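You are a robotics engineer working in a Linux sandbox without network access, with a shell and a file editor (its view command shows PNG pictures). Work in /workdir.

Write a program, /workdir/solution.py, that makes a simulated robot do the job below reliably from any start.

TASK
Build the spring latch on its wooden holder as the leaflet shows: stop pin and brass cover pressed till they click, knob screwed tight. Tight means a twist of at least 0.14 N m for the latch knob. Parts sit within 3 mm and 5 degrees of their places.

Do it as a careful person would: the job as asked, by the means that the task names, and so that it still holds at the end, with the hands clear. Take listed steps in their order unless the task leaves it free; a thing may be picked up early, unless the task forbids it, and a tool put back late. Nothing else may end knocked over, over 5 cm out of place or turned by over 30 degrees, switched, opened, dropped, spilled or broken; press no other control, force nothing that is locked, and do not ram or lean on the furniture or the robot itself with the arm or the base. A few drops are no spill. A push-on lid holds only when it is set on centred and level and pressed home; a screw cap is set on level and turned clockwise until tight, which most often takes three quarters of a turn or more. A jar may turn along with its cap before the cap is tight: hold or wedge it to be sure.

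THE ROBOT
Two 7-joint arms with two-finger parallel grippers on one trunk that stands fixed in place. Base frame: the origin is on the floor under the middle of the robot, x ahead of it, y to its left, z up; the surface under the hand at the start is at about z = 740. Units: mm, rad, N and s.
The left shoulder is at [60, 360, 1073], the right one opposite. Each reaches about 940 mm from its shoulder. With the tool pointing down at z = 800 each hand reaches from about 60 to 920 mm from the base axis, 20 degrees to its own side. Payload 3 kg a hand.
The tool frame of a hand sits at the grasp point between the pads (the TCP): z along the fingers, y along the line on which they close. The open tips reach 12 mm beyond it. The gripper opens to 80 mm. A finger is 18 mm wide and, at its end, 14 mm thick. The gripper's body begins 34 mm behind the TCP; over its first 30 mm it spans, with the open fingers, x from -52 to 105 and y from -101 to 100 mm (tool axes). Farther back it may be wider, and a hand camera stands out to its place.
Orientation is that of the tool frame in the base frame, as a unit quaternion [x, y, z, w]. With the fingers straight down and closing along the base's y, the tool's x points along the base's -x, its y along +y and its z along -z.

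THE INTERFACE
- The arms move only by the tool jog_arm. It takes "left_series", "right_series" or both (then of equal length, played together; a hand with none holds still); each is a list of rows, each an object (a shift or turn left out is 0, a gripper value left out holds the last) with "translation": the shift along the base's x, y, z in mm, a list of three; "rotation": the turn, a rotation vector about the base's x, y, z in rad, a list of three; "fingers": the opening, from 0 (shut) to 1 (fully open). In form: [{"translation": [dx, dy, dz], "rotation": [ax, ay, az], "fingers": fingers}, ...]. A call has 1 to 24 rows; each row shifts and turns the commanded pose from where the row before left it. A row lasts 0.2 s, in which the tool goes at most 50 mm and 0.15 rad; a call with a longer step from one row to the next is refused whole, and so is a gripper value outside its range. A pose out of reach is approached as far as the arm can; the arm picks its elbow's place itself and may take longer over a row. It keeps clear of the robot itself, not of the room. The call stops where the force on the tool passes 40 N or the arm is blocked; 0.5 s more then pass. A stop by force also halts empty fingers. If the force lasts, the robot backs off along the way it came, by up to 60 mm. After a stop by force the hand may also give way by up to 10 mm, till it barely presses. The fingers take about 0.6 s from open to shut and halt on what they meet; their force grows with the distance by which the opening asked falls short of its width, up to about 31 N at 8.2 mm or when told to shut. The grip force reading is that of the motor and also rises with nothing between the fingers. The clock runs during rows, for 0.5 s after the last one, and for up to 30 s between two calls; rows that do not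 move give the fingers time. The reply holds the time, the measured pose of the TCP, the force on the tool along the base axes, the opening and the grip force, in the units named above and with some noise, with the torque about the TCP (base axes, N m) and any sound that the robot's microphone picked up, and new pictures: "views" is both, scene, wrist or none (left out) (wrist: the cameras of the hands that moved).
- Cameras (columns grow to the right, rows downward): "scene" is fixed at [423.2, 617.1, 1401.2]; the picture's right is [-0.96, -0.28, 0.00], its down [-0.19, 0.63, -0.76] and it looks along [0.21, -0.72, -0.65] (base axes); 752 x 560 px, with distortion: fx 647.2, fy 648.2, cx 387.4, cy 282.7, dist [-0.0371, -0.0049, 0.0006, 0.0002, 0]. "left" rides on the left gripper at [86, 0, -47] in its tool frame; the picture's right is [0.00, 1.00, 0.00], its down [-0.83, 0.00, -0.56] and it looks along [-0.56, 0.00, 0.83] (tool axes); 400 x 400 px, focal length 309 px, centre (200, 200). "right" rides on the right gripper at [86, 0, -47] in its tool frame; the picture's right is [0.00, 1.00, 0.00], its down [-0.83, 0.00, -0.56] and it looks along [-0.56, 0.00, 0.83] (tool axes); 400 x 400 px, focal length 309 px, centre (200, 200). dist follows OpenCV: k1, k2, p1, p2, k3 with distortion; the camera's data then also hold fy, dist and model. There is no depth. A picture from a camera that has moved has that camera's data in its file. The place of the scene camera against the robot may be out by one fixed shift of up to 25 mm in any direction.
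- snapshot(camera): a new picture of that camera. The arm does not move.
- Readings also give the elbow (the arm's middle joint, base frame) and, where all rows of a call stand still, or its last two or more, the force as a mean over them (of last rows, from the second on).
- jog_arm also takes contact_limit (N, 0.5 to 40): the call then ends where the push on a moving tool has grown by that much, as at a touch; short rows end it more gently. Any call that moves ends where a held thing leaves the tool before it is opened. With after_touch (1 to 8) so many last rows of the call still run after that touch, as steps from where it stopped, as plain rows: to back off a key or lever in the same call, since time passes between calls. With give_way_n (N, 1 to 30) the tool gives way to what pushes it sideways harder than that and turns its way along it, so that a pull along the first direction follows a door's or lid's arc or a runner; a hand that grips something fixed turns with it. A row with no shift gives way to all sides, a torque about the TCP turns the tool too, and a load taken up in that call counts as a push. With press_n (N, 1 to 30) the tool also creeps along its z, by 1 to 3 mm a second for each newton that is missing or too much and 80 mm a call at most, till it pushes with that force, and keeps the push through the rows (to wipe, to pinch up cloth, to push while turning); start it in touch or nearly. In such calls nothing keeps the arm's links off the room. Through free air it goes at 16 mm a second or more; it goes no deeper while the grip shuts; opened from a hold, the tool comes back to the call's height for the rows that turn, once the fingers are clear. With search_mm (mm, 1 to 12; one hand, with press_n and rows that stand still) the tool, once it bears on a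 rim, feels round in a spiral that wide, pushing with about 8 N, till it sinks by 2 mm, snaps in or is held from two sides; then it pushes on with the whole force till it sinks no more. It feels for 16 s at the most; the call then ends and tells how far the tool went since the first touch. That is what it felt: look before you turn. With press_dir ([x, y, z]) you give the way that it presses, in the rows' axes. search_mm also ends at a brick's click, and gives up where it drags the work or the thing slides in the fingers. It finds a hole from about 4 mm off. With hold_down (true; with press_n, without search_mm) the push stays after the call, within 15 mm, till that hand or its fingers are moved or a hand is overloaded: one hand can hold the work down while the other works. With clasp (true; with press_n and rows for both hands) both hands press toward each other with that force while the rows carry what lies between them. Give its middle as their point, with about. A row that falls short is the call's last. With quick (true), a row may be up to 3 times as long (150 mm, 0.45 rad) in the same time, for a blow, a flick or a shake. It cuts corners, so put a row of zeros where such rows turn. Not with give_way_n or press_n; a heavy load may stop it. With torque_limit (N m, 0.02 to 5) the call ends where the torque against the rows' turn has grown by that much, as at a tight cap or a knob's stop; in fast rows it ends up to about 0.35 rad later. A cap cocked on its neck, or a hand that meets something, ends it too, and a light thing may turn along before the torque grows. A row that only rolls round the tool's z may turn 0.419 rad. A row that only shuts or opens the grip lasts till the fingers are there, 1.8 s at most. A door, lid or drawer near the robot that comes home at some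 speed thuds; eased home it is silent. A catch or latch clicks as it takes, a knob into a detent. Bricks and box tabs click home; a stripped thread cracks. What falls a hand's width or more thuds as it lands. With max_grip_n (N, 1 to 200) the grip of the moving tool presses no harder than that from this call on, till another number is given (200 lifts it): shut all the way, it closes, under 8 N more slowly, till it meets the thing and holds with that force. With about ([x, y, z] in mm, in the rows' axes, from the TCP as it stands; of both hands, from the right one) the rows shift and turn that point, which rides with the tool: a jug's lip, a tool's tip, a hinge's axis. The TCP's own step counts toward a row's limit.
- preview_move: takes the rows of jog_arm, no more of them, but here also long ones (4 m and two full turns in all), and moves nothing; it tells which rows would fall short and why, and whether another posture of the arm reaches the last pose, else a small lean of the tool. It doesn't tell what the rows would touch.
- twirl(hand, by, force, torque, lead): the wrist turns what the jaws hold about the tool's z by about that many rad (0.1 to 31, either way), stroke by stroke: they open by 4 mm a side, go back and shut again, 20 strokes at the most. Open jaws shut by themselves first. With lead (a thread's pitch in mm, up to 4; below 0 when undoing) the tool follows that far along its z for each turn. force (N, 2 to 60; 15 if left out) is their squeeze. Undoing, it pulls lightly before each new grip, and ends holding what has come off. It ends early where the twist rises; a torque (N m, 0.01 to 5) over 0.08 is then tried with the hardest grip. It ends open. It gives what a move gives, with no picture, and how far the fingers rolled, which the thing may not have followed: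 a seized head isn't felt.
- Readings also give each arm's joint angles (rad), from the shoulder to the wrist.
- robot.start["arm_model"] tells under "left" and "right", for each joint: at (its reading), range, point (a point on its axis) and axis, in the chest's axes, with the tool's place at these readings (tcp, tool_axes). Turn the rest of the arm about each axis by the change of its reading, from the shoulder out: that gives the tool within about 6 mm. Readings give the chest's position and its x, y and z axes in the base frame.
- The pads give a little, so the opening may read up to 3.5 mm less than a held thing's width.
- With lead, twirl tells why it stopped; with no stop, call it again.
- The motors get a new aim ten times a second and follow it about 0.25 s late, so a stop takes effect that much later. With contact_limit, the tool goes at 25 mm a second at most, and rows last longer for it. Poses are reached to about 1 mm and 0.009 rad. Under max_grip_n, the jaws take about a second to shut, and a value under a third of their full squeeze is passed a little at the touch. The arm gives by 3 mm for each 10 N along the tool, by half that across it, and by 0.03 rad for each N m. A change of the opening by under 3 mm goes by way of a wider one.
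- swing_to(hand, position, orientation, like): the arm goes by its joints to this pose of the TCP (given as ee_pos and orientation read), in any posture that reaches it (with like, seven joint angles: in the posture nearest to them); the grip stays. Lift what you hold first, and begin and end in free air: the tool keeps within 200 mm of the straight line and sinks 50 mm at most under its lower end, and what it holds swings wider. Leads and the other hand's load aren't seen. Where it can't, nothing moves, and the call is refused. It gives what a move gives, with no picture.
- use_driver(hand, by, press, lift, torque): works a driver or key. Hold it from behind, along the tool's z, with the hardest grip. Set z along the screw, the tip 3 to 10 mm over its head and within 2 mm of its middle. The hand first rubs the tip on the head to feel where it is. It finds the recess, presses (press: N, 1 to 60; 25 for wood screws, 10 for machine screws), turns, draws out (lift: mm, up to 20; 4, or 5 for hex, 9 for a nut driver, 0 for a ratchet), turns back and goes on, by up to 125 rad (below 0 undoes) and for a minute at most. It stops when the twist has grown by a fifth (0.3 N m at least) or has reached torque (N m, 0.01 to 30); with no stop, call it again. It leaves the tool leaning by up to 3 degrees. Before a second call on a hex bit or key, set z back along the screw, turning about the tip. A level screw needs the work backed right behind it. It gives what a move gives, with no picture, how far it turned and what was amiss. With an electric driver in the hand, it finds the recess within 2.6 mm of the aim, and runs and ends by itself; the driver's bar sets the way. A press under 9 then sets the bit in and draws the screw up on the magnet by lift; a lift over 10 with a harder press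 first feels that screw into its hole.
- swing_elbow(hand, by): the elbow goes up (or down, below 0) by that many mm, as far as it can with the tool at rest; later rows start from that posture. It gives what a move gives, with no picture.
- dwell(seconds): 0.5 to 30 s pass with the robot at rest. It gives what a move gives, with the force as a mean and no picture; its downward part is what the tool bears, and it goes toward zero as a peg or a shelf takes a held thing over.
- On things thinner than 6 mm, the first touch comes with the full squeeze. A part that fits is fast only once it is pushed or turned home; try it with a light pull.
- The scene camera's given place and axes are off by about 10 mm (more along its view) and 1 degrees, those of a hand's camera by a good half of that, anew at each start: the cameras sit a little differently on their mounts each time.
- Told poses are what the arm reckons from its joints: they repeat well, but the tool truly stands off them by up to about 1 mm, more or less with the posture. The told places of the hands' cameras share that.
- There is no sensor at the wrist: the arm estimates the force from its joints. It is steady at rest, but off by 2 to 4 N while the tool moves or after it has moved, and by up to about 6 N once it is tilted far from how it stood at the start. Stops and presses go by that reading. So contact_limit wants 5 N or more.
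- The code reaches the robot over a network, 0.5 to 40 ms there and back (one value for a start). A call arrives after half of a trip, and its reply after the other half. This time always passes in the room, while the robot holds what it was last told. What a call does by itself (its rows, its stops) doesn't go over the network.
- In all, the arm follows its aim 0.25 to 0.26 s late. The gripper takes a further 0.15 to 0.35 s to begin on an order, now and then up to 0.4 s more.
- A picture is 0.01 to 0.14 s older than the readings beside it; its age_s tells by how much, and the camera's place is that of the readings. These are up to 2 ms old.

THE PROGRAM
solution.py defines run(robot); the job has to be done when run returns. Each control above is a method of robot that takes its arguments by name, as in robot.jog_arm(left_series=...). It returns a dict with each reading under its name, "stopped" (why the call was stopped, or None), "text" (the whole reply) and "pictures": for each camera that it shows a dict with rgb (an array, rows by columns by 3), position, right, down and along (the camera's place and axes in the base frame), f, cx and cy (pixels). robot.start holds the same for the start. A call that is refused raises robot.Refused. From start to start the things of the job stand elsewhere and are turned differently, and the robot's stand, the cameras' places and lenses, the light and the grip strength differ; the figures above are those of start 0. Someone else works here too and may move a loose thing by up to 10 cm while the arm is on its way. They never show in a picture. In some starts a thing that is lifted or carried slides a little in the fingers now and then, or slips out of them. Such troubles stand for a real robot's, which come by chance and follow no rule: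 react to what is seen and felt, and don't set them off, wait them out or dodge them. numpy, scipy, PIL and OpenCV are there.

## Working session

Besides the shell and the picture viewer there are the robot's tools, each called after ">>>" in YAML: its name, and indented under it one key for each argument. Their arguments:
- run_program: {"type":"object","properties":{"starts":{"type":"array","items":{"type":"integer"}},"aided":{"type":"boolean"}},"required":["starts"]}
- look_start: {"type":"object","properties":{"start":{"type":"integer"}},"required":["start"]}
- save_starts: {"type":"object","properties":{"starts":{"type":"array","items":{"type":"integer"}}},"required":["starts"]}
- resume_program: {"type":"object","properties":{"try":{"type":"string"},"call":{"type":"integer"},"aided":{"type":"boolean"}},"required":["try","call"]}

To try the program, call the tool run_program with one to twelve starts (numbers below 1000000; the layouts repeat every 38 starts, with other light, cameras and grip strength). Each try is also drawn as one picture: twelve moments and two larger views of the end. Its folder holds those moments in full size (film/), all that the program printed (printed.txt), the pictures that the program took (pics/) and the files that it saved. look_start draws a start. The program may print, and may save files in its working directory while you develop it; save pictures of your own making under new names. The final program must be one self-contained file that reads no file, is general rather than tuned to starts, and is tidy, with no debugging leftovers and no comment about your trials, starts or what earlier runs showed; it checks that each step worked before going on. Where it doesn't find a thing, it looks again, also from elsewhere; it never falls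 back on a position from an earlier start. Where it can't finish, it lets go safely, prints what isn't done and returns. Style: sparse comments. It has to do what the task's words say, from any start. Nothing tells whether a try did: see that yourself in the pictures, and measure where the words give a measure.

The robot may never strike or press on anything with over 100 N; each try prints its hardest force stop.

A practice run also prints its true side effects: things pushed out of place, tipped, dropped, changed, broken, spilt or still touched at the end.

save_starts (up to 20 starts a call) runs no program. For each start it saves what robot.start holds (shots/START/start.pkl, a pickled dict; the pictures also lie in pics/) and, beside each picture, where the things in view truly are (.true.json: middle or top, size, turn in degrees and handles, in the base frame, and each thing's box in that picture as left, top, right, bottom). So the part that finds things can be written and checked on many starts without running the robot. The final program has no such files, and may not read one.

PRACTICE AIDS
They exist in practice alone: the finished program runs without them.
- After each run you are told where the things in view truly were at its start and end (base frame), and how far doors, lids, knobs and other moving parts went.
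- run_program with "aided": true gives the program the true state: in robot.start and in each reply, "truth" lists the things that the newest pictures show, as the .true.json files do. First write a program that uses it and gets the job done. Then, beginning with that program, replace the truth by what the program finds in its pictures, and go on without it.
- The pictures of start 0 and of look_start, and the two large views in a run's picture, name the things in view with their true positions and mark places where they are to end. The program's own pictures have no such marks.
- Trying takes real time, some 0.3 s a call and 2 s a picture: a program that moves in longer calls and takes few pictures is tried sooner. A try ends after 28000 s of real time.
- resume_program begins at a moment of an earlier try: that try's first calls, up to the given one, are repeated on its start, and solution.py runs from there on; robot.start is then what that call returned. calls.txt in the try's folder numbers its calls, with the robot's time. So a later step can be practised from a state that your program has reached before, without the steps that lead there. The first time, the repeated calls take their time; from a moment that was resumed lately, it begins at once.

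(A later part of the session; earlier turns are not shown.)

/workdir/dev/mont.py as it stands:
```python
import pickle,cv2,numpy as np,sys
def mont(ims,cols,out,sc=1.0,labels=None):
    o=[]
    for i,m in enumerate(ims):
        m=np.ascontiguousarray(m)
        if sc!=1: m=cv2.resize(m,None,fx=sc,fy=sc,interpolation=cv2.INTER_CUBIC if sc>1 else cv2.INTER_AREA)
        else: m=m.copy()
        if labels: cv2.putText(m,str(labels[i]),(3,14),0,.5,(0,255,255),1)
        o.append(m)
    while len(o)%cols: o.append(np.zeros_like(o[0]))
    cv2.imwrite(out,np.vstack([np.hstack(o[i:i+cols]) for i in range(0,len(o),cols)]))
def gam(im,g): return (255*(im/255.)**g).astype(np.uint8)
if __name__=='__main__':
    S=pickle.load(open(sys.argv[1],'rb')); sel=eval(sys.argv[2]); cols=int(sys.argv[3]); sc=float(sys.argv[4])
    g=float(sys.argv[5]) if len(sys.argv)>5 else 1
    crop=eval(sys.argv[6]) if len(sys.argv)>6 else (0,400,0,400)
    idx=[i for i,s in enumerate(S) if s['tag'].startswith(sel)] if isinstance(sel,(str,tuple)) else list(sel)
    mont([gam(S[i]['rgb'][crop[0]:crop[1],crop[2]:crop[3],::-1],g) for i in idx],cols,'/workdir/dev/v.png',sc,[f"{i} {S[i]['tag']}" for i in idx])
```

View /workdir/dev/v.png

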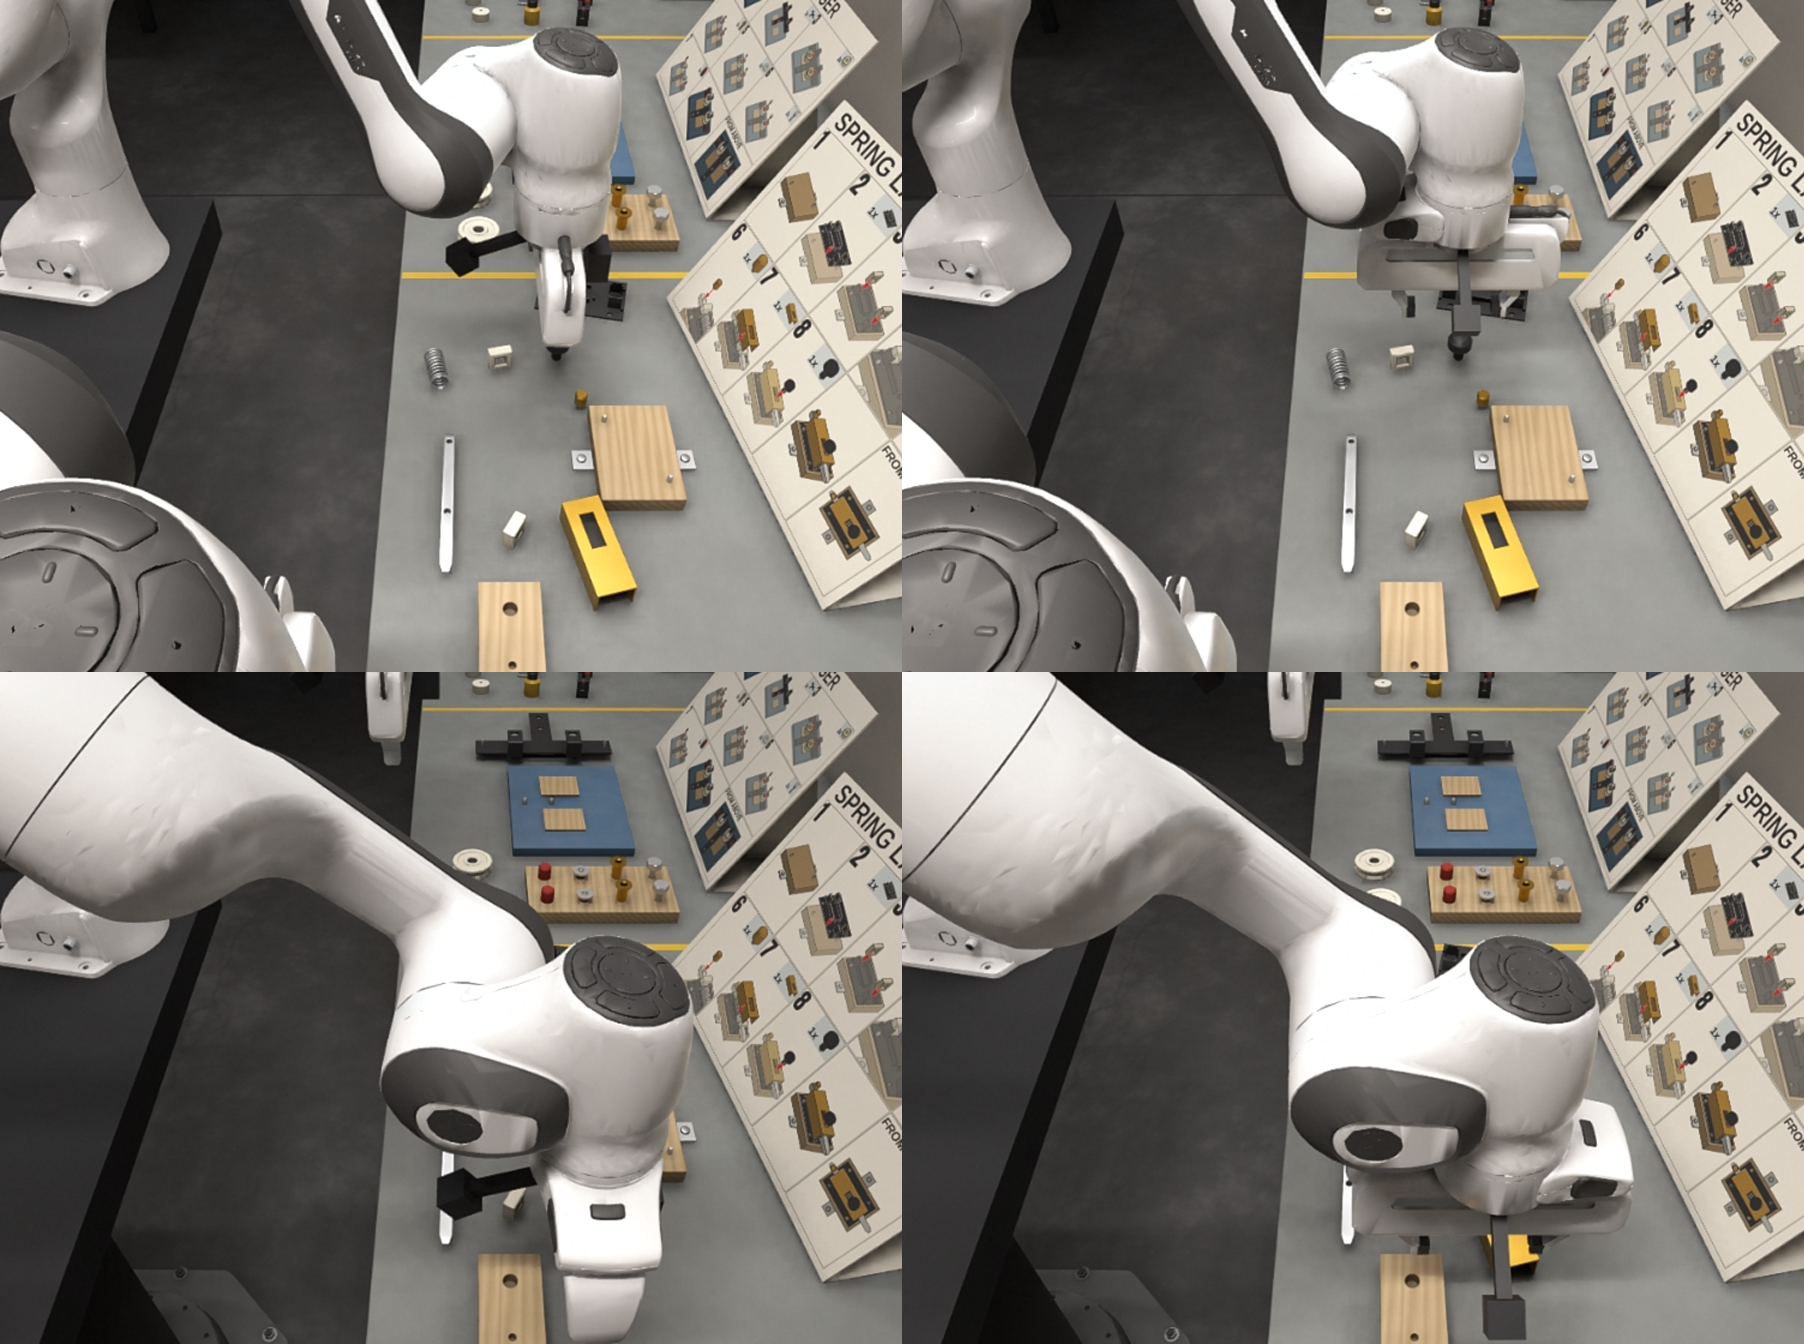

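```bash
mkdir -p /workdir/src; cd /workdir; cat > src/a_geom.py <<'E'
import itertools

import cv2
import numpy as np
from scipy.spatial.transform import Rotation

TABLE = 740.0
inv = np.linalg.inv
norm = np.linalg.norm


# ---------------------------------------------------------------- geometry

def move(x=0.0, y=0.0, z=0.0):
    T = np.eye(4)
    T[:3, 3] = x, y, z
    return T


def turn(x=0.0, y=0.0, z=0.0):
    """Turn by a rotation vector given in degrees."""
    T = np.eye(4)
    T[:3, :3] = cv2.Rodrigues(np.radians([x, y, z]))[0]
    return T


def nudge(d):
    return move(*d[:3]) @ turn(*d[3:6])


def about(point, T):
    return move(*point) @ T @ move(*-np.asarray(point, float))


def apply(T, P):
    return np.asarray(P, float) @ T[:3, :3].T + T[:3, 3]


def rotvec(T):
    return np.degrees(Rotation.from_matrix(T[:3, :3]).as_rotvec())


def yaw_of(T):
    return np.degrees(np.arctan2(T[1, 0], T[0, 0]))


def wrap(angle):
    return (angle + 180) % 360 - 180


def unit(v):
    return v / (norm(v, axis=-1, keepdims=True) + 1e-12)


def box(x0, x1, y0, y1, z0, z1):
    return np.array([[(x0, y0, z), (x1, y0, z), (x1, y1, z), (x0, y1, z)] for z in (z0, z1)], float)


def square(x, y, z, mid=0.0):
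    """A rectangle across the x axis, with half sides y and z, centred at height mid."""
    return np.array([(x, -y, mid - z), (x, y, mid - z), (x, y, mid + z), (x, -y, mid + z)], float)


def circle(r, z, x=0.0, y=0.0, n=24):
    a = np.arange(n) * 2 * np.pi / n
    return np.c_[x + r * np.cos(a), y + r * np.sin(a), np.full(n, float(z))]


def lathe(profile, x=0.0, y=0.0, n=24):
    return np.array([circle(r, z, x, y, n) for r, z in profile])


class Shape:
    """Convex solids, each a stack of rings, and marks: (ring, outward normal) drawn on a face."""

    def __init__(self, solids, marks=(), step=2.0):
        self.solids = [np.array(s, float) for s in solids]
        edges, planes, self.first = [], [], []
        for rings in self.solids:
            mid = rings.mean((0, 1))
            ahead = np.roll(rings, -1, 1)
            side = unit(np.cross(ahead[1:] - rings[:-1], rings[1:] - ahead[:-1]))
            side *= np.sign((side * (rings[1:] + ahead[:-1] - 2 * mid)).sum(-1, keepdims=True))
            caps = [unit(np.cross(r - r.mean(0), a - r.mean(0)).sum(0)) for r, a in zip(rings[[0, -1]], ahead[[0, -1]])]
            caps = [c * np.sign(c @ (r[0] - mid)) for c, r in zip(caps, rings[[0, -1]])]
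            n = rings.shape[1]
            faces = np.concatenate([np.tile(caps[0], (1, n, 1)), side, np.tile(caps[1], (1, n, 1))])
            edges.append(np.stack([rings, ahead, faces[:-1], faces[1:]], 2).reshape(-1, 4, 3))
            edges.append(np.stack([rings[:-1], rings[1:], side, np.roll(side, 1, 1)], 2).reshape(-1, 4, 3))
            normals = np.vstack([side.reshape(-1, 3), caps])
            self.first.append(len(planes))
            planes.extend(np.c_[normals, -(rings.reshape(-1, 3) @ normals.T).max(0)])
        self.planes = np.array(planes)
        edges = np.concatenate(edges)
        sharp = (edges[:, 2] * edges[:, 3]).sum(1) < 0.9
        for ring, normal in marks:
            ring = np.array(ring, float)
            normal = np.tile(normal, (len(ring), 1))
            edges = np.concatenate([edges, np.stack([ring, np.roll(ring, -1, 0), normal, normal], 1)])
        is_mark = np.arange(len(edges)) >= len(sharp)
        sharp = np.r_[sharp, np.ones(len(edges) - len(sharp), bool)]
        length = norm(edges[:, 1] - edges[:, 0], axis=1)
        count = np.maximum(1, np.round(length / step)).astype(int)
        index = np.repeat(np.arange(len(edges)), count)
        part = np.concatenate([(np.arange(c) + 0.5) / c for c in count])
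        a, b, self.n1, self.n2 = edges[index].transpose(1, 0, 2)
        self.points, self.tangents = a + (b - a) * part[:, None], unit(b - a)
        self.sharp, self.is_mark, self.length = sharp[index], is_mark[index], (length / count)[index]
        self.corners = np.vstack([s.reshape(-1, 3) for s in self.solids])
        self.centre = (self.corners.min(0) + self.corners.max(0)) / 2
        self.radius = norm(self.corners - self.centre, axis=1).max()

    def hides(self, P, eye, grow=-0.05):
        """Which of the points P are hidden from eye by this shape (all in its own frame)."""
        at = P @ self.planes[:, :3].T + self.planes[:, 3] - grow
        rate = (eye - P) @ self.planes[:, :3].T
        t = -at / np.where(np.abs(rate) < 1e-9, 1e-9, rate)
        enter = np.maximum.reduceat(np.where(rate <= -1e-9, t, 0), self.first, 1)
        leave = np.minimum.reduceat(np.where(rate > -1e-9, t, 1), self.first, 1)
        return (np.maximum(enter, 0) < np.minimum(leave, 1)).any(1)

    def distance(self, P):
        """A lower bound of the distance from the points P to the shape; below 0 inside."""
        return np.maximum.reduceat(P @ self.planes[:, :3].T + self.planes[:, 3], self.first, 1).min(1)

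    def seen(self, eye):
        """The edge points that show from eye, and which of them lie on an outline."""
        ray = unit(eye - self.points)
        f1, f2 = (ray * self.n1).sum(1), (ray * self.n2).sum(1)
        outline = (f1 > 0) != (f2 > 0)
        index = np.flatnonzero(outline | (self.sharp & (np.minimum(f1, f2) > 0.1)))
        lifted = self.points[index] + 0.15 * unit(self.n1[index] + self.n2[index])
        index = index[~self.hides(lifted, eye)]
        return index, outline[index]
E
cat > dev/met.py <<'E'
import sys,pickle
exec(open('/workdir/src/a_geom.py').read())
sys.path.insert(0,'/workdir/dev')
from mont import *
np.set_printoptions(suppress=True,precision=2,linewidth=200)
MOUNT=np.eye(4); MOUNT[:3,:3]=np.array([[0,1,0],[-.8269,0,-.5623],[-.5623,0,.8269]]).T; MOUNT[:3,3]=86,0,-47
def told(p):
    T=np.eye(4); T[:3,:3]=Rotation.from_matrix(np.array([p['right'],p['down'],p['along']]).T).as_matrix(); T[:3,3]=p['position']; return T
def tool(p):
    T=np.eye(4); T[:3,:3]=Rotation.from_quat(p['quat']).as_matrix(); T[:3,3]=p['tcp']; return T
def proj(P): return 309.4*P[:,:2]/P[:,2:]+199.5
def profile(img,uv,n,R):
    s=np.arange(-R-1,R+1.01,.5); t=n[:,::-1]*[1,-1]
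    acc=0
    for k in (-1.2,0,1.2):
        q=(uv+k*t)[:,None]+s[None,:,None]*n[:,None]
        acc=acc+cv2.remap(img,q[...,0].astype('f4'),q[...,1].astype('f4'),cv2.INTER_CUBIC,borderMode=cv2.BORDER_REPLICATE)/3
    g=norm(acc[:,2:]-acc[:,:-2],axis=2)/np.sqrt(3)
    s=s[1:-1]
    pk=(g[:,1:-1]>=g[:,:-2])&(g[:,1:-1]>g[:,2:])
    sc=np.where(pk,np.minimum(g[:,1:-1],25)*np.exp(-.5*(s[1:-1]/(R*.6))**2),0)
    j=sc.argmax(1)+1; i=np.arange(len(uv))
    a,b,c=g[i,j-1],g[i,j],g[i,j+1]
    return s[j]+.25*(a-c)/np.minimum(a-2*b+c,-1e-6),np.where(sc.max(1)>0,b,0)
def gfit(P,free,items,radii=(8,6,4,3,2,2,1.5),prior=None,verbose=True):
    # P: dict of arrays; items(P)-> list of (shape, Tcam_from_shape, pic, occluders)
    keys=[(k,i) for k in free for i in range(len(P[k]))]
    P={k:np.array(v,float) for k,v in P.items()}; P0={k:v.copy() for k,v in P.items()}
    for R in radii:
        it=items(P); M=[]
        for sh,T,pic,occ in it:
            if 'img' not in pic: pic['img']=cv2.GaussianBlur(pic['rgb'].astype('f4'),(0,0),.6)
            idx,_=sh.seen(inv(T)[:3,3]); Pc=apply(T,sh.points[idx]); uv=proj(Pc)
            ok=(Pc[:,2]>10)&(uv>3).all(1)&(uv<396).all(1)
            for s2,T2 in occ: ok&=~s2.hides(apply(inv(T2),Pc),inv(T2)[:3,3],.7)
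            idx,uv=idx[ok],uv[ok]
            if not len(idx): M.append(None); continue
            t=unit(proj(apply(T,sh.points[idx]+.1*sh.tangents[idx]))-uv); n=t[:,::-1]*[1,-1]
            d,g=profile(pic['img'],uv,n,R)
            M.append((idx,uv+n*d[:,None],n,np.clip((g-2)/8,0,1),len(sh.points)))
        def res(P):
            o=[]
            for (sh,T,_,_),m in zip(items(P),M):
                if m is None: continue
                if len(sh.points)!=m[4]: return None
                o.append(((proj(apply(T,sh.points[m[0]]))-m[1])*m[2]).sum(1))
            return np.concatenate(o)
        r=res(P); J=[]
        for k,i in keys:
            for e in (1e-3,-1e-3):
                Q=dict(P); Q[k]=P[k].copy(); Q[k][i]+=e; r2=res(Q)
                if r2 is not None: break
            J.append((r2-r)/e if r2 is not None else r*0)
        J=np.array(J).T; w0=np.concatenate([m[3] for m in M if m is not None]); dx=np.zeros(len(keys))
        pw=np.array([1/np.broadcast_to((prior or {}).get(k,3.),P[k].shape)[i]**2 for k,i in keys]); off=np.array([P[k][i]-P0[k][i] for k,i in keys])
        for c in (R,R/2,R/3,R/4):
            w=w0/(1+((r+J@dx)/c)**2)**2
            H=(J.T*w)@J+np.diag(pw)
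            dx=-np.linalg.solve(H,(J.T*w)@r+pw*off)
        for (k,i),d in zip(keys,dx): P[k][i]+=d
    rr=(r+J@dx)[w0>.5]
    if verbose:
        print('median res',np.median(abs(rr)).round(3),'n',len(rr))
        for k in free: print('  ',k,P[k])
    return P
def overlay(it,sc=3,crop=None,g=.7):
    ims={}
    for sh,T,pic,occ in it:
        im=ims.setdefault(id(pic),cv2.resize(gam(pic['rgb'][:,:,::-1],g),None,fx=sc,fy=sc,interpolation=cv2.INTER_CUBIC))
        idx,_=sh.seen(inv(T)[:3,3]); Pc=apply(T,sh.points[idx])
        for u in proj(Pc[Pc[:,2]>5]):
            cv2.circle(im,tuple(np.round(((u+.5)*sc-.5)*16).astype(int).tolist()),12,(0,0,255),-1,cv2.LINE_AA,4)
    return [m if crop is None else m[crop[0]*sc:crop[1]*sc,crop[2]*sc:crop[3]*sc] for m in ims.values()]
def rect(pic,Tc,x0,x1,y0,y1,z,sc=8,grid=5,g=.6):
    xs=np.arange(x0,x1,1/sc); ys=np.arange(y1,y0,-1/sc); X,Y=np.meshgrid(xs,ys)
    uv=proj(apply(Tc,np.c_[X.ravel(),Y.ravel(),np.full(X.size,z)])).reshape(*X.shape,2).astype('f4')
    im=gam(cv2.remap(np.ascontiguousarray(pic['rgb'][:,:,::-1]),uv[...,0],uv[...,1],cv2.INTER_CUBIC),g)
    for x in np.arange(np.ceil(x0/grid)*grid,x1,grid):
        for y in np.arange(np.ceil(y0/grid)*grid,y1,grid):
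            cv2.circle(im,(int((x-x0)*sc),int((y1-y)*sc)),2 if x%10==0 and y%10==0 else 1,(0,0,255) if x and y else (0,255,0),-1)
    return im
def flat(v): return move(v[0],v[1],v[2])@turn(z=v[3])
S6=pickle.load(open('/workdir/runs/006_start16/shots.pkl','rb')); S7=pickle.load(open('/workdir/runs/007_start16/shots.pkl','rb'))
E
cat > dev/m1.py <<'E'
exec(open('/workdir/dev/met.py').read())
board=Shape([box(-50,50,-28,28,0,18)]); cover=Shape([box(-50,50,-19,19,27.9,28)]); plate=Shape([box(-55,55,-35,35,0,2)])
P=dict(ml=np.zeros(6),mr=np.zeros(6),b=[570,-165,740,-90],c=[653,-82,740,104],p=[676,284,740,-12])
def items(P):
    o=[]
    for p in S6:
        C=inv(told(p)@nudge(P['m'+p['hand'][0]]))
        if p['tag'].startswith('board'): o.append((board,C@flat(P['b']),p,[]))
        if p['tag'].startswith('cover'): o.append((cover,C@flat(P['c']),p,[]))
        if p['tag'].startswith('plate'): o.append((plate,C@flat(P['p']),p,[]))
    return o
P=gfit(P,['ml','mr'],items,(25,20,15,10,6,4))
P=gfit(P,['ml','mr','b','c','p'],items,(4,3,2,2))
pickle.dump(P,open('dev/P1.pkl','wb'))
ims=[]
for i,z in ((1,2),(1,19)):
    ims.append(rect(S6[i],inv(told(S6[i])@nudge(P['ml']))@flat(P['p']),-60,60,-38,38,z))
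ims.append(rect(S6[25],inv(told(S6[25])@nudge(P['ml']))@flat([700,25,740,-90]),-66,66,-60,60,18,sc=8*120/132)[:,:960])
cv2.imwrite('dev/v.png',np.hstack([np.vstack(ims[:2]),np.vstack([ims[2],np.zeros((1216-len(ims[2]),960,3),np.uint8)])]))
E
python3 dev/m1.py
```

```text
median res 0.718 n 3226
   ml [ 5.85  1.37  2.06 -0.08 -0.79 -0.21]
   mr [ -0.24   8.73 -13.24  -0.01   0.14   0.13]
median res 0.253 n 3251
   ml [ 4.76  1.92  1.28 -0.04 -0.76  0.73]
   mr [  0.09   8.69 -12.71  -0.06  -0.06   0.83]
   b [ 569.81 -164.26  740.06  -90.66]
   c [652.65 -81.47 740.28 103.22]
   p [676.36 283.05 740.91 -12.83]
```

View /workdir/dev/v.png

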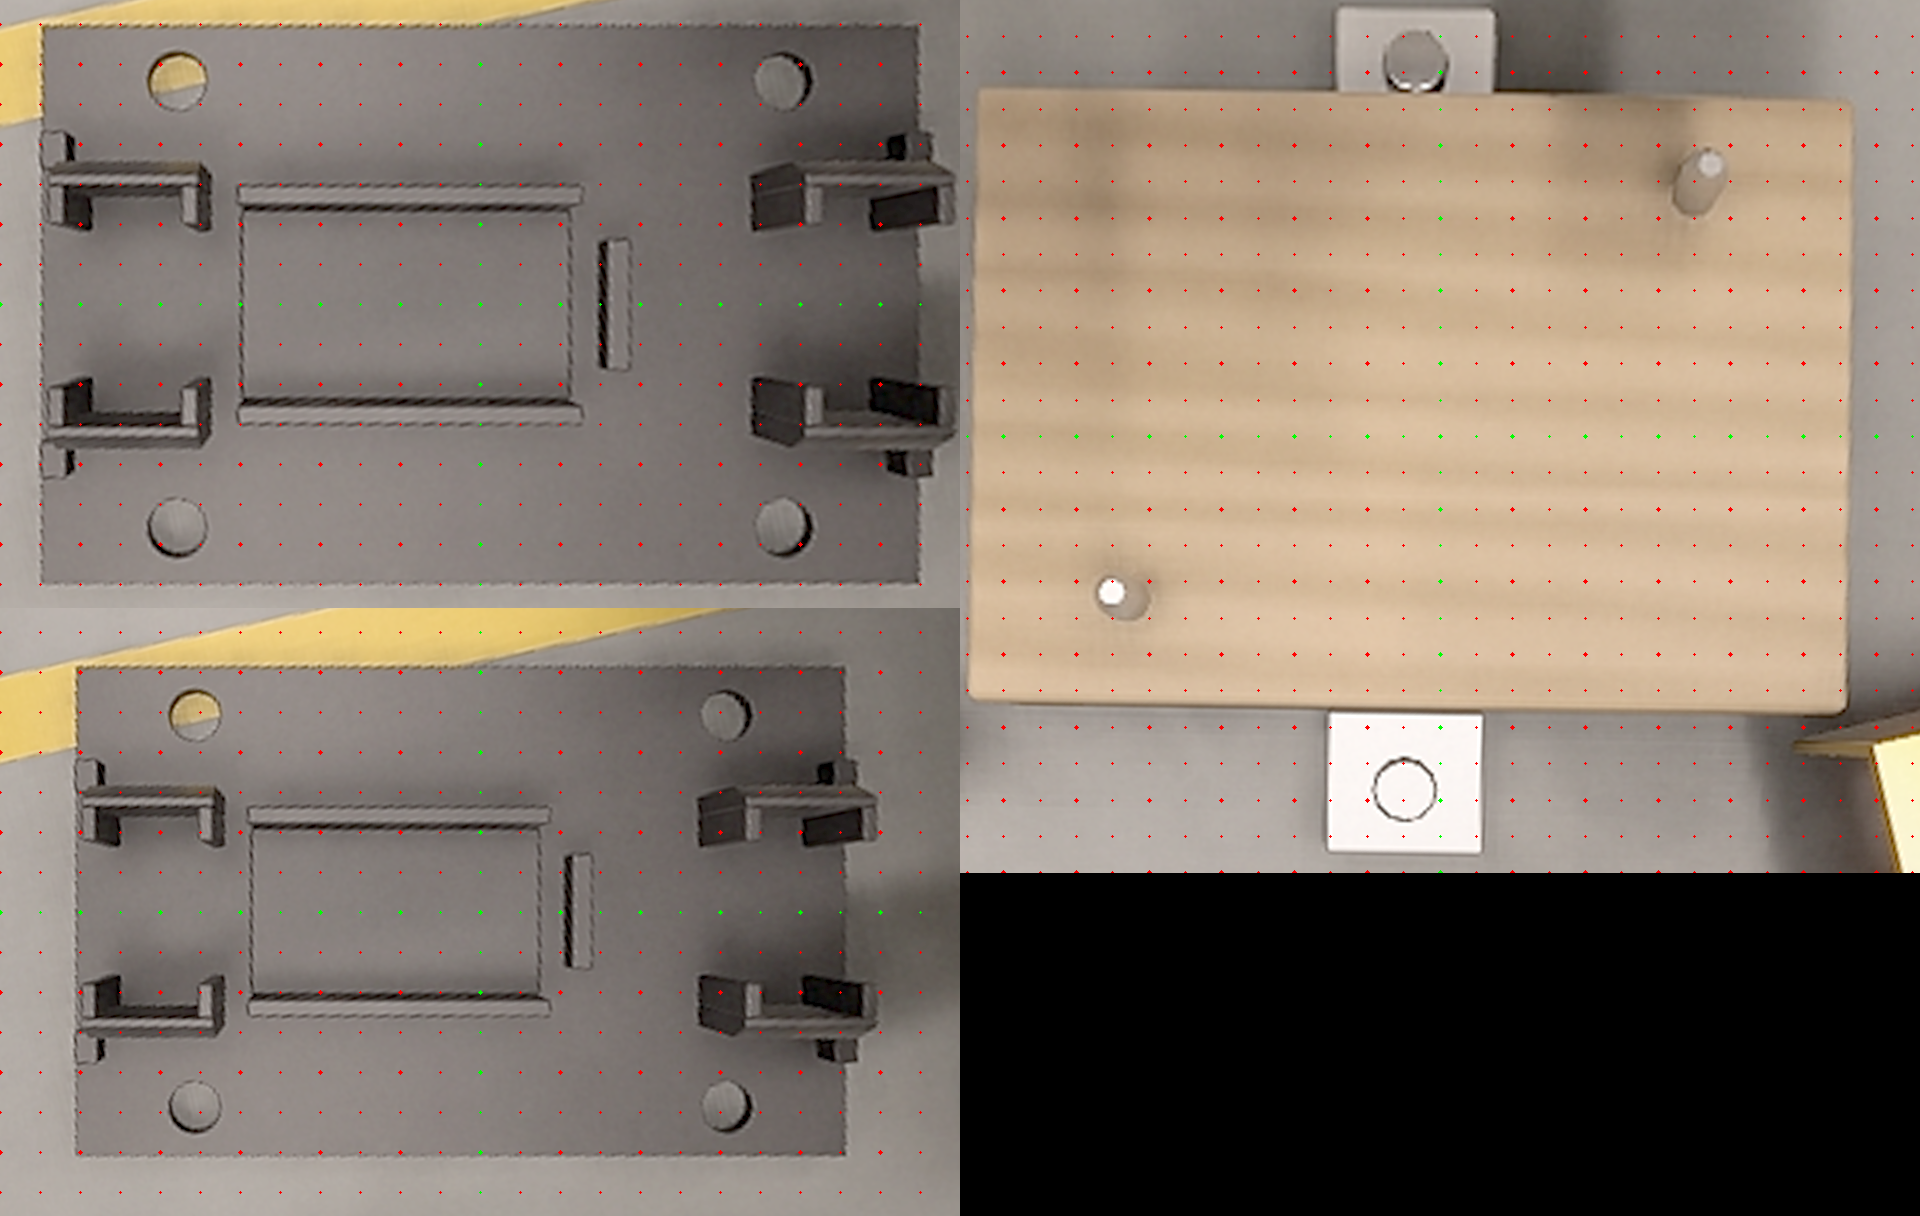

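```bash
cd /workdir; cat > dev/m2.py <<'E'
exec(open('/workdir/dev/met.py').read())
from functools import lru_cache
def mir(solids,sx=(1,-1),sy=(1,-1)): return [s*[a,b,1] for s in solids for a in sx for b in sy]
UP=(0,0,1)
@lru_cache(200)
def plate_(t,hx,hy,hr,p0,p1,f0,f1,wi,wo,fy,ph,b0,by0,by1,bh,c0,c1,ri,ro,rh,fh,s0,s1,sy,sh):
    return Shape([box(-55,55,-35,35,0,t)]+mir([box(p0,p1,wi,wo,t,ph),box(p0,f0,fy,wi,t,ph),box(f1,p1,fy,wi,t,ph),box(b0,55,by0,by1,t,bh)])+mir([box(c0,c1,ri,ro,t,rh)],(1,))+[box(c0,c1,-ri,ri,t,fh),box(s0,s1,-sy,sy,t,sh)],[(circle(hr,t,a*hx,b*hy,16),UP) for a in (1,-1) for b in (1,-1)])
@lru_cache(200)
def holder_(a,b,h,px,py,pr,ph,pr2,ph2,tx,ty,th,sy,sr,sh):
    return Shape([box(-a,a,-b,b,0,h)]+[lathe([(pr,h),(pr,ph),(pr2,ph2)],s*px,s*py,20) for s in (1,-1)]+mir([box(-tx,tx,b,ty,0,th),lathe([(sr,th),(sr,sh)],0,sy,20)],(1,)))
@lru_cache(200)
def cover_(a,b,h,t,s0,s1,sy):
    return Shape([box(-a,a,-b,b,h-t,h)]+mir([box(-a,a,b-t,b,0,h-t)],(1,)),[(box(s0,s1,-sy,sy,h,h)[0],UP)])
@lru_cache(200)
def board_(x1,r1,x2,r2):
    return Shape([box(-50,50,-28,28,0,18)],[(circle(r1,18,x1),UP),(circle(r2,18,x2),UP)])
@lru_cache(200)
def bar_(e0,l0,l1,e1,e1z,x1,r1,x2,r2):
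    return Shape([[square(-80,e0,e0,6),square(l0,6,6,6),square(l1,6,6,6),square(80,e1,e1z,6)]],[(circle(r1,12,x1,n=16),UP),(circle(r2,12,x2,n=16),UP)])
@lru_cache(200)
def guide_(a,e,m,hi,xi):
    return Shape([[square(-6,e,e,13),square(-a,13,13,13),square(a,13,13,13),square(6,e,e,13)]],[(square(s*6,m,m,13),(s,0,0)) for s in (1,-1)])
@lru_cache(200)
def pin_(r,z0,z1,r1):
    return Shape([lathe([(r,z0),(r,z1),(r1,20)])],step=1)
@lru_cache(200)
def knob_(r0,z0,z1,z2,r2,rn,zn):
    return Shape([lathe([(r0,z0),(14,z1),(14,z2),(r2,40)],n=32),lathe([(rn,zn),(rn,z0)])],step=1)
P=pickle.load(open('dev/P1.pkl','rb'))
P.update(plate=[3,38,28,3.6,34,53,36.6,50.4,13.5,16,9.3,19,51,17,21,8,-30,11.5,12,14.5,9,5,15,17.5,8,7],
 holder=[60,42,18,38,28,3,24,1.6,28,12,66,3,54,5,5],h=[700,29,740,-91],cover=[50,19,28,2,-5,33,7],board=[-25,7,28,3.5],
 bar=[3.5,-75,72,3,3,-68,3,20,3.5],ba=[513,-20,740,-91],guide=[4.5,11.5,8.5,0,0],g=[569,166,740,103],pin=[7,6,18.5,5.5],pi=[657,105,740,0],knob=[10,20,24,35,9,6,8],k=[636,174,740,0])
F=dict(plate=(plate_,'p'),holder=(holder_,'h'),cover=(cover_,'c'),board=(board_,'b'),bar=(bar_,'ba'),guide=(guide_,'g'),pin=(pin_,'pi'),knob=(knob_,'k'))
MODE='told'
def cam(P,p): return (told(p) if MODE=='told' else tool(p)@MOUNT)@nudge(P['m'+p['hand'][0]])
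def mk(names,S=S6+S7):
    def items(P):
        o=[]
        for p in S:
            for n in names:
                if p['tag'].startswith(n): o.append((F[n][0](*P[n]),inv(cam(P,p))@flat(P[F[n][1]]),p,[]))
        return o
    return items
if __name__=='__main__':
    P=gfit(P,['h'],mk(['holder']),(15,10,6,4))
    P=gfit(P,['h','holder'],mk(['holder']),(6,4,3,2))
    P=gfit(P,['ml','mr','h','p','b','c'],mk(['holder','plate','board','cover']),(4,3,2,2))
    for n in F:
        print(n); P=gfit(P,[F[n][1]],mk([n]),(6,4,3),verbose=False,prior={F[n][1]:[3,3,.3,3]}); P=gfit(P,[n,F[n][1]],mk([n]),(5,4,3,2,2,1.5),prior={F[n][1]:[3,3,.3,3]})
    pickle.dump(P,open('dev/P2.pkl','wb'))
    for MODE in ('told','tool'):
        print(MODE); gfit(P,['ml','mr','h','p','b','c'],mk(['holder','plate','board','cover']),(4,3,2,2))
E
time python3 dev/m2.py
```

```text
median res 0.892 n 10929
   h [704.87  29.36 740.91 -90.81]
median res 0.572 n 10326
   h [704.78  29.07 740.74 -90.88]
   holder [59.44 41.89 18.4  37.95 28.02  2.85 23.13  1.41 27.29 11.44 63.54  2.89 54.04  4.75  5.6 ]
median res 0.454 n 16555
   ml [ 3.9   1.61  1.21 -0.09 -0.32  0.04]
   mr [  0.02   7.91 -12.2   -0.26  -0.01   0.52]
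   h [704.77  29.49 740.51 -90.18]
   p [676.3  283.08 739.8  -12.01]
   b [ 569.82 -164.25  739.48  -90.33]
   c [652.5  -81.54 739.43 103.37]
plate
median res 0.329 n 3849
   plate [  2.91  37.93  28.01   3.64  33.65  52.75  35.53  50.34  13.57  16.18   9.19  18.74  51.02  16.36  20.94   7.25 -29.67  10.98  13.24  13.3    8.97   4.59  14.71  17.26   7.9    7.5 ]
   p [676.34 283.07 739.93 -12.02]
holder
median res 0.454 n 10176
   holder [59.5  41.91 18.41 37.85 28.11  2.99 23.1   1.46 27.3  11.56 63.57  2.89 54.28  4.5   5.91]
   h [704.77  29.48 740.5  -90.17]
cover
median res 0.259 n 2315
   cover [49.95 18.82 28.08  0.02 -4.17 33.75  7.22]
   c [652.59 -81.48 739.31 103.46]
board
median res 0.221 n 1165
   board [-24.21   6.7   26.1    3.44]
   b [ 569.82 -164.24  739.48  -90.33]
bar
median res 0.531 n 1636
   bar [  3.28 -75.38  71.67   3.07   3.3  -67.87   3.21  17.35   3.45]
   ba [512.83 -19.57 739.21 -90.66]
guide
median res 0.305 n 625
   guide [ 5.02 12.13  8.09  0.    0.  ]
   g [569.32 165.39 739.8  103.58]
pin
median res 0.318 n 399
   pin [ 6.96  6.38 18.25  5.54]
   pi [656.5  104.28 740.42  -0.57]
knob
median res 0.271 n 602
   knob [10.   20.   24.61 33.9   8.77  6.15  5.94]
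   k [635.59 173.54 740.16   2.54]
told
median res 0.407 n 18323
   ml [ 3.89  1.7   1.11 -0.08 -0.31  0.  ]
   mr [  0.28   8.16 -12.31  -0.2   -0.11   0.56]
   h [704.78  29.47 740.6  -90.16]
   p [676.35 283.08 740.05 -11.98]
   b [ 569.82 -164.25  739.69  -90.42]
   c [652.59 -81.51 739.53 103.42]
tool
median res 0.366 n 18904
   ml [ 4.28  2.3   0.7  -0.05 -0.5   0.14]
   mr [ -0.32   7.41 -11.97  -0.15   0.11   0.53]
   h [704.92  29.51 740.87 -90.25]
   p [676.48 283.36 740.17 -12.15]
   b [ 569.77 -165.15  739.75  -90.21]
   c [652.59 -82.58 740.18 103.61]
real	0m6.875s
user	0m9.761s
sys	0m0.200s
```

```bash
cd /workdir; cat > dev/m3.py <<'E'
__name__='x'
exec(open('/workdir/dev/m2.py').read())
P=pickle.load(open('dev/P2.pkl','rb'))
P['plate']=[3,38,28,3.6,33.7,53,36.3,50.4,13.5,16.2,9.2,18.8,51,17,21,7.5,-29.7,11,12,14.3,9,4.6,14.7,17.3,8,7.5]
P['cover'][3]=2
for MODE in ('told','tool'):
    Q=dict(P); Q['h2']=Q['h']
    print(MODE)
    for hand in ('left','right'):
        S=[p for p in S7 if p['hand']==hand and p['tag']=='holder']
        Q=gfit(Q,['m'+hand[0],'h'],mk(['holder'],S),(4,3,2,2),prior={'ml':10,'mr':10})
        for p in S:
            Q2=gfit(Q,['h'],mk(['holder'],[p]),(3,2,2),verbose=False)
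            print('     ',np.array(p['tcp']),rotvec(tool(p)@turn(y=180)),Q2['h']-Q['h'])
MODE='told'
P=gfit(P,['p'],mk(['plate']),(2,2))
ims=overlay(mk(['plate'],[S6[0],S6[3]])(P),3,(30,330,50,350))+overlay(mk(['holder'],[S6[26]])(P),3,(20,320,50,350))+overlay(mk(['bar'],[S6[36]])(P),3,(30,330,50,350))
mont(ims,2,'dev/v.png')
E
time python3 dev/m3.py
```

```text
told
median res 0.353 n 3623
   ml [ 4.75  2.04  1.12 -0.04 -0.64  0.29]
   h [704.76  28.94 740.94 -90.47]
      [679.5  24.9 829.7] [-0.   -0.11 -0.11] [ 0.03 -0.01  0.03 -0.14]
      [679.9  25.3 829.9] [-0.13  0.13 90.16] [-0.07  0.    0.13  0.03]
      [679.9  25.5 829.6] [ 0.11 -0.23 -0.  ] [-0.01 -0.14  0.07 -0.1 ]
      [679.7  25.2 829.9] [  0.25   0.38 -90.  ] [-0.04  0.24  0.21  0.  ]
      [679.7  56.1 828. ] [-19.47 -19.6  -88.53] [ 0.03 -0.17 -0.08  0.01]
      [680.6  -8.7 827.1] [ 19.34  19.6  -88.38] [ 0.11 -0.   -0.27 -0.04]
      [689.8   2.4 827.7] [ 13.17  22.48 -58.97] [ 0.09  0.03 -0.19  0.02]
      [648.5  25.5 828.2] [ -0.   -25.07  -0.23] [-0.26 -0.33  0.19  0.02]
      [680.6  25.3 900.2] [ 0.   -0.    0.11] [ 0.04  0.18 -0.44 -0.  ]
median res 0.335 n 3618
   mr [ -0.62   8.4  -11.13  -0.14   0.29   0.46]
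   h [704.98  30.41 740.23 -90.21]
      [679.   24.6 829.7] [ 0. -0.  0.] [ 0.21  0.08  0.05 -0.06]
      [680.9  25.2 830.1] [-0.13 -0.13 89.84] [-0.02  0.   -0.12  0.04]
      [680.2  24.8 830. ] [ 0.   -0.23  0.11] [-0.03 -0.04 -0.    0.  ]
      [679.2  24.7 829.1] [  0.13  -0.   -89.84] [-0.09  0.2   0.04 -0.02]
      [680.2  56.4 828.9] [-19.5  -19.24 -88.89] [ 0.05 -0.37 -0.19 -0.09]
      [681.   -8.7 827. ] [ 19.85  19.34 -88.36] [-0.02 -0.   -0.32 -0.05]
      [705.   16.5 827.1] [  5.   24.4 -21.5] [-0.07 -0.04  0.3   0.03]
      [648.4  24.7 828.3] [ -0.12 -24.82   0.  ] [ 0.16 -0.05 -0.05  0.13]
      [680.1  25.1 900.4] [ 0.34 -0.34 -0.  ] [ 0.    0.12 -0.29 -0.04]
tool
median res 0.326 n 3624
   ml [ 4.63  2.98  1.02  0.14 -0.64  0.34]
   h [704.91  29.17 740.92 -90.46]
      [679.5  24.9 829.7] [-0.   -0.11 -0.11] [ 0.06 -0.25  0.11 -0.14]
      [679.9  25.3 829.9] [-0.13  0.13 90.16] [-0.16  0.05 -0.05  0.1 ]
      [679.9  25.5 829.6] [ 0.11 -0.23 -0.  ] [ 0.08 -0.05 -0.   -0.11]
      [679.7  25.2 829.9] [  0.25   0.38 -90.  ] [-0.    0.03  0.08  0.  ]
      [679.7  56.1 828. ] [-19.47 -19.6  -88.53] [-0.1  -0.12 -0.17 -0.03]
      [680.6  -8.7 827.1] [ 19.34  19.6  -88.38] [ 0.21  0.02 -0.34 -0.01]
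      [689.8   2.4 827.7] [ 13.17  22.48 -58.97] [ 0.13  0.1  -0.19  0.06]
      [648.5  25.5 828.2] [ -0.   -25.07  -0.23] [-0.31 -0.23  0.18 -0.05]
      [680.6  25.3 900.2] [ 0.   -0.    0.11] [ 0.    0.07 -0.28 -0.02]
median res 0.345 n 3599
   mr [ -0.54   8.01 -11.54  -0.     0.22   0.45]
   h [704.99  29.77 741.   -90.16]
      [679.   24.6 829.7] [ 0. -0.  0.] [-0.02 -0.1   0.14 -0.08]
      [680.9  25.2 830.1] [-0.13 -0.13 89.84] [-0.18 -0.05 -0.13  0.  ]
      [680.2  24.8 830. ] [ 0.   -0.23  0.11] [ 0.33  0.02 -0.1   0.02]
      [679.2  24.7 829.1] [  0.13  -0.   -89.84] [-0.14  0.14 -0.28  0.03]
      [680.2  56.4 828.9] [-19.5  -19.24 -88.89] [-0.05 -0.47 -0.26 -0.18]
      [681.   -8.7 827. ] [ 19.85  19.34 -88.36] [ 0.04  0.04 -0.34 -0.08]
      [705.   16.5 827.1] [  5.   24.4 -21.5] [-0.08 -0.07  0.25  0.09]
      [648.4  24.7 828.3] [ -0.12 -24.82   0.  ] [-0.28 -0.02 -0.02  0.11]
      [680.1  25.1 900.4] [ 0.34 -0.34 -0.  ] [ 0.04  0.19 -0.15 -0.06]
median res 0.374 n 3787
   p [676.32 283.07 739.85 -12.02]
real	0m1.220s
user	0m1.320s
sys	0m0.100s
```

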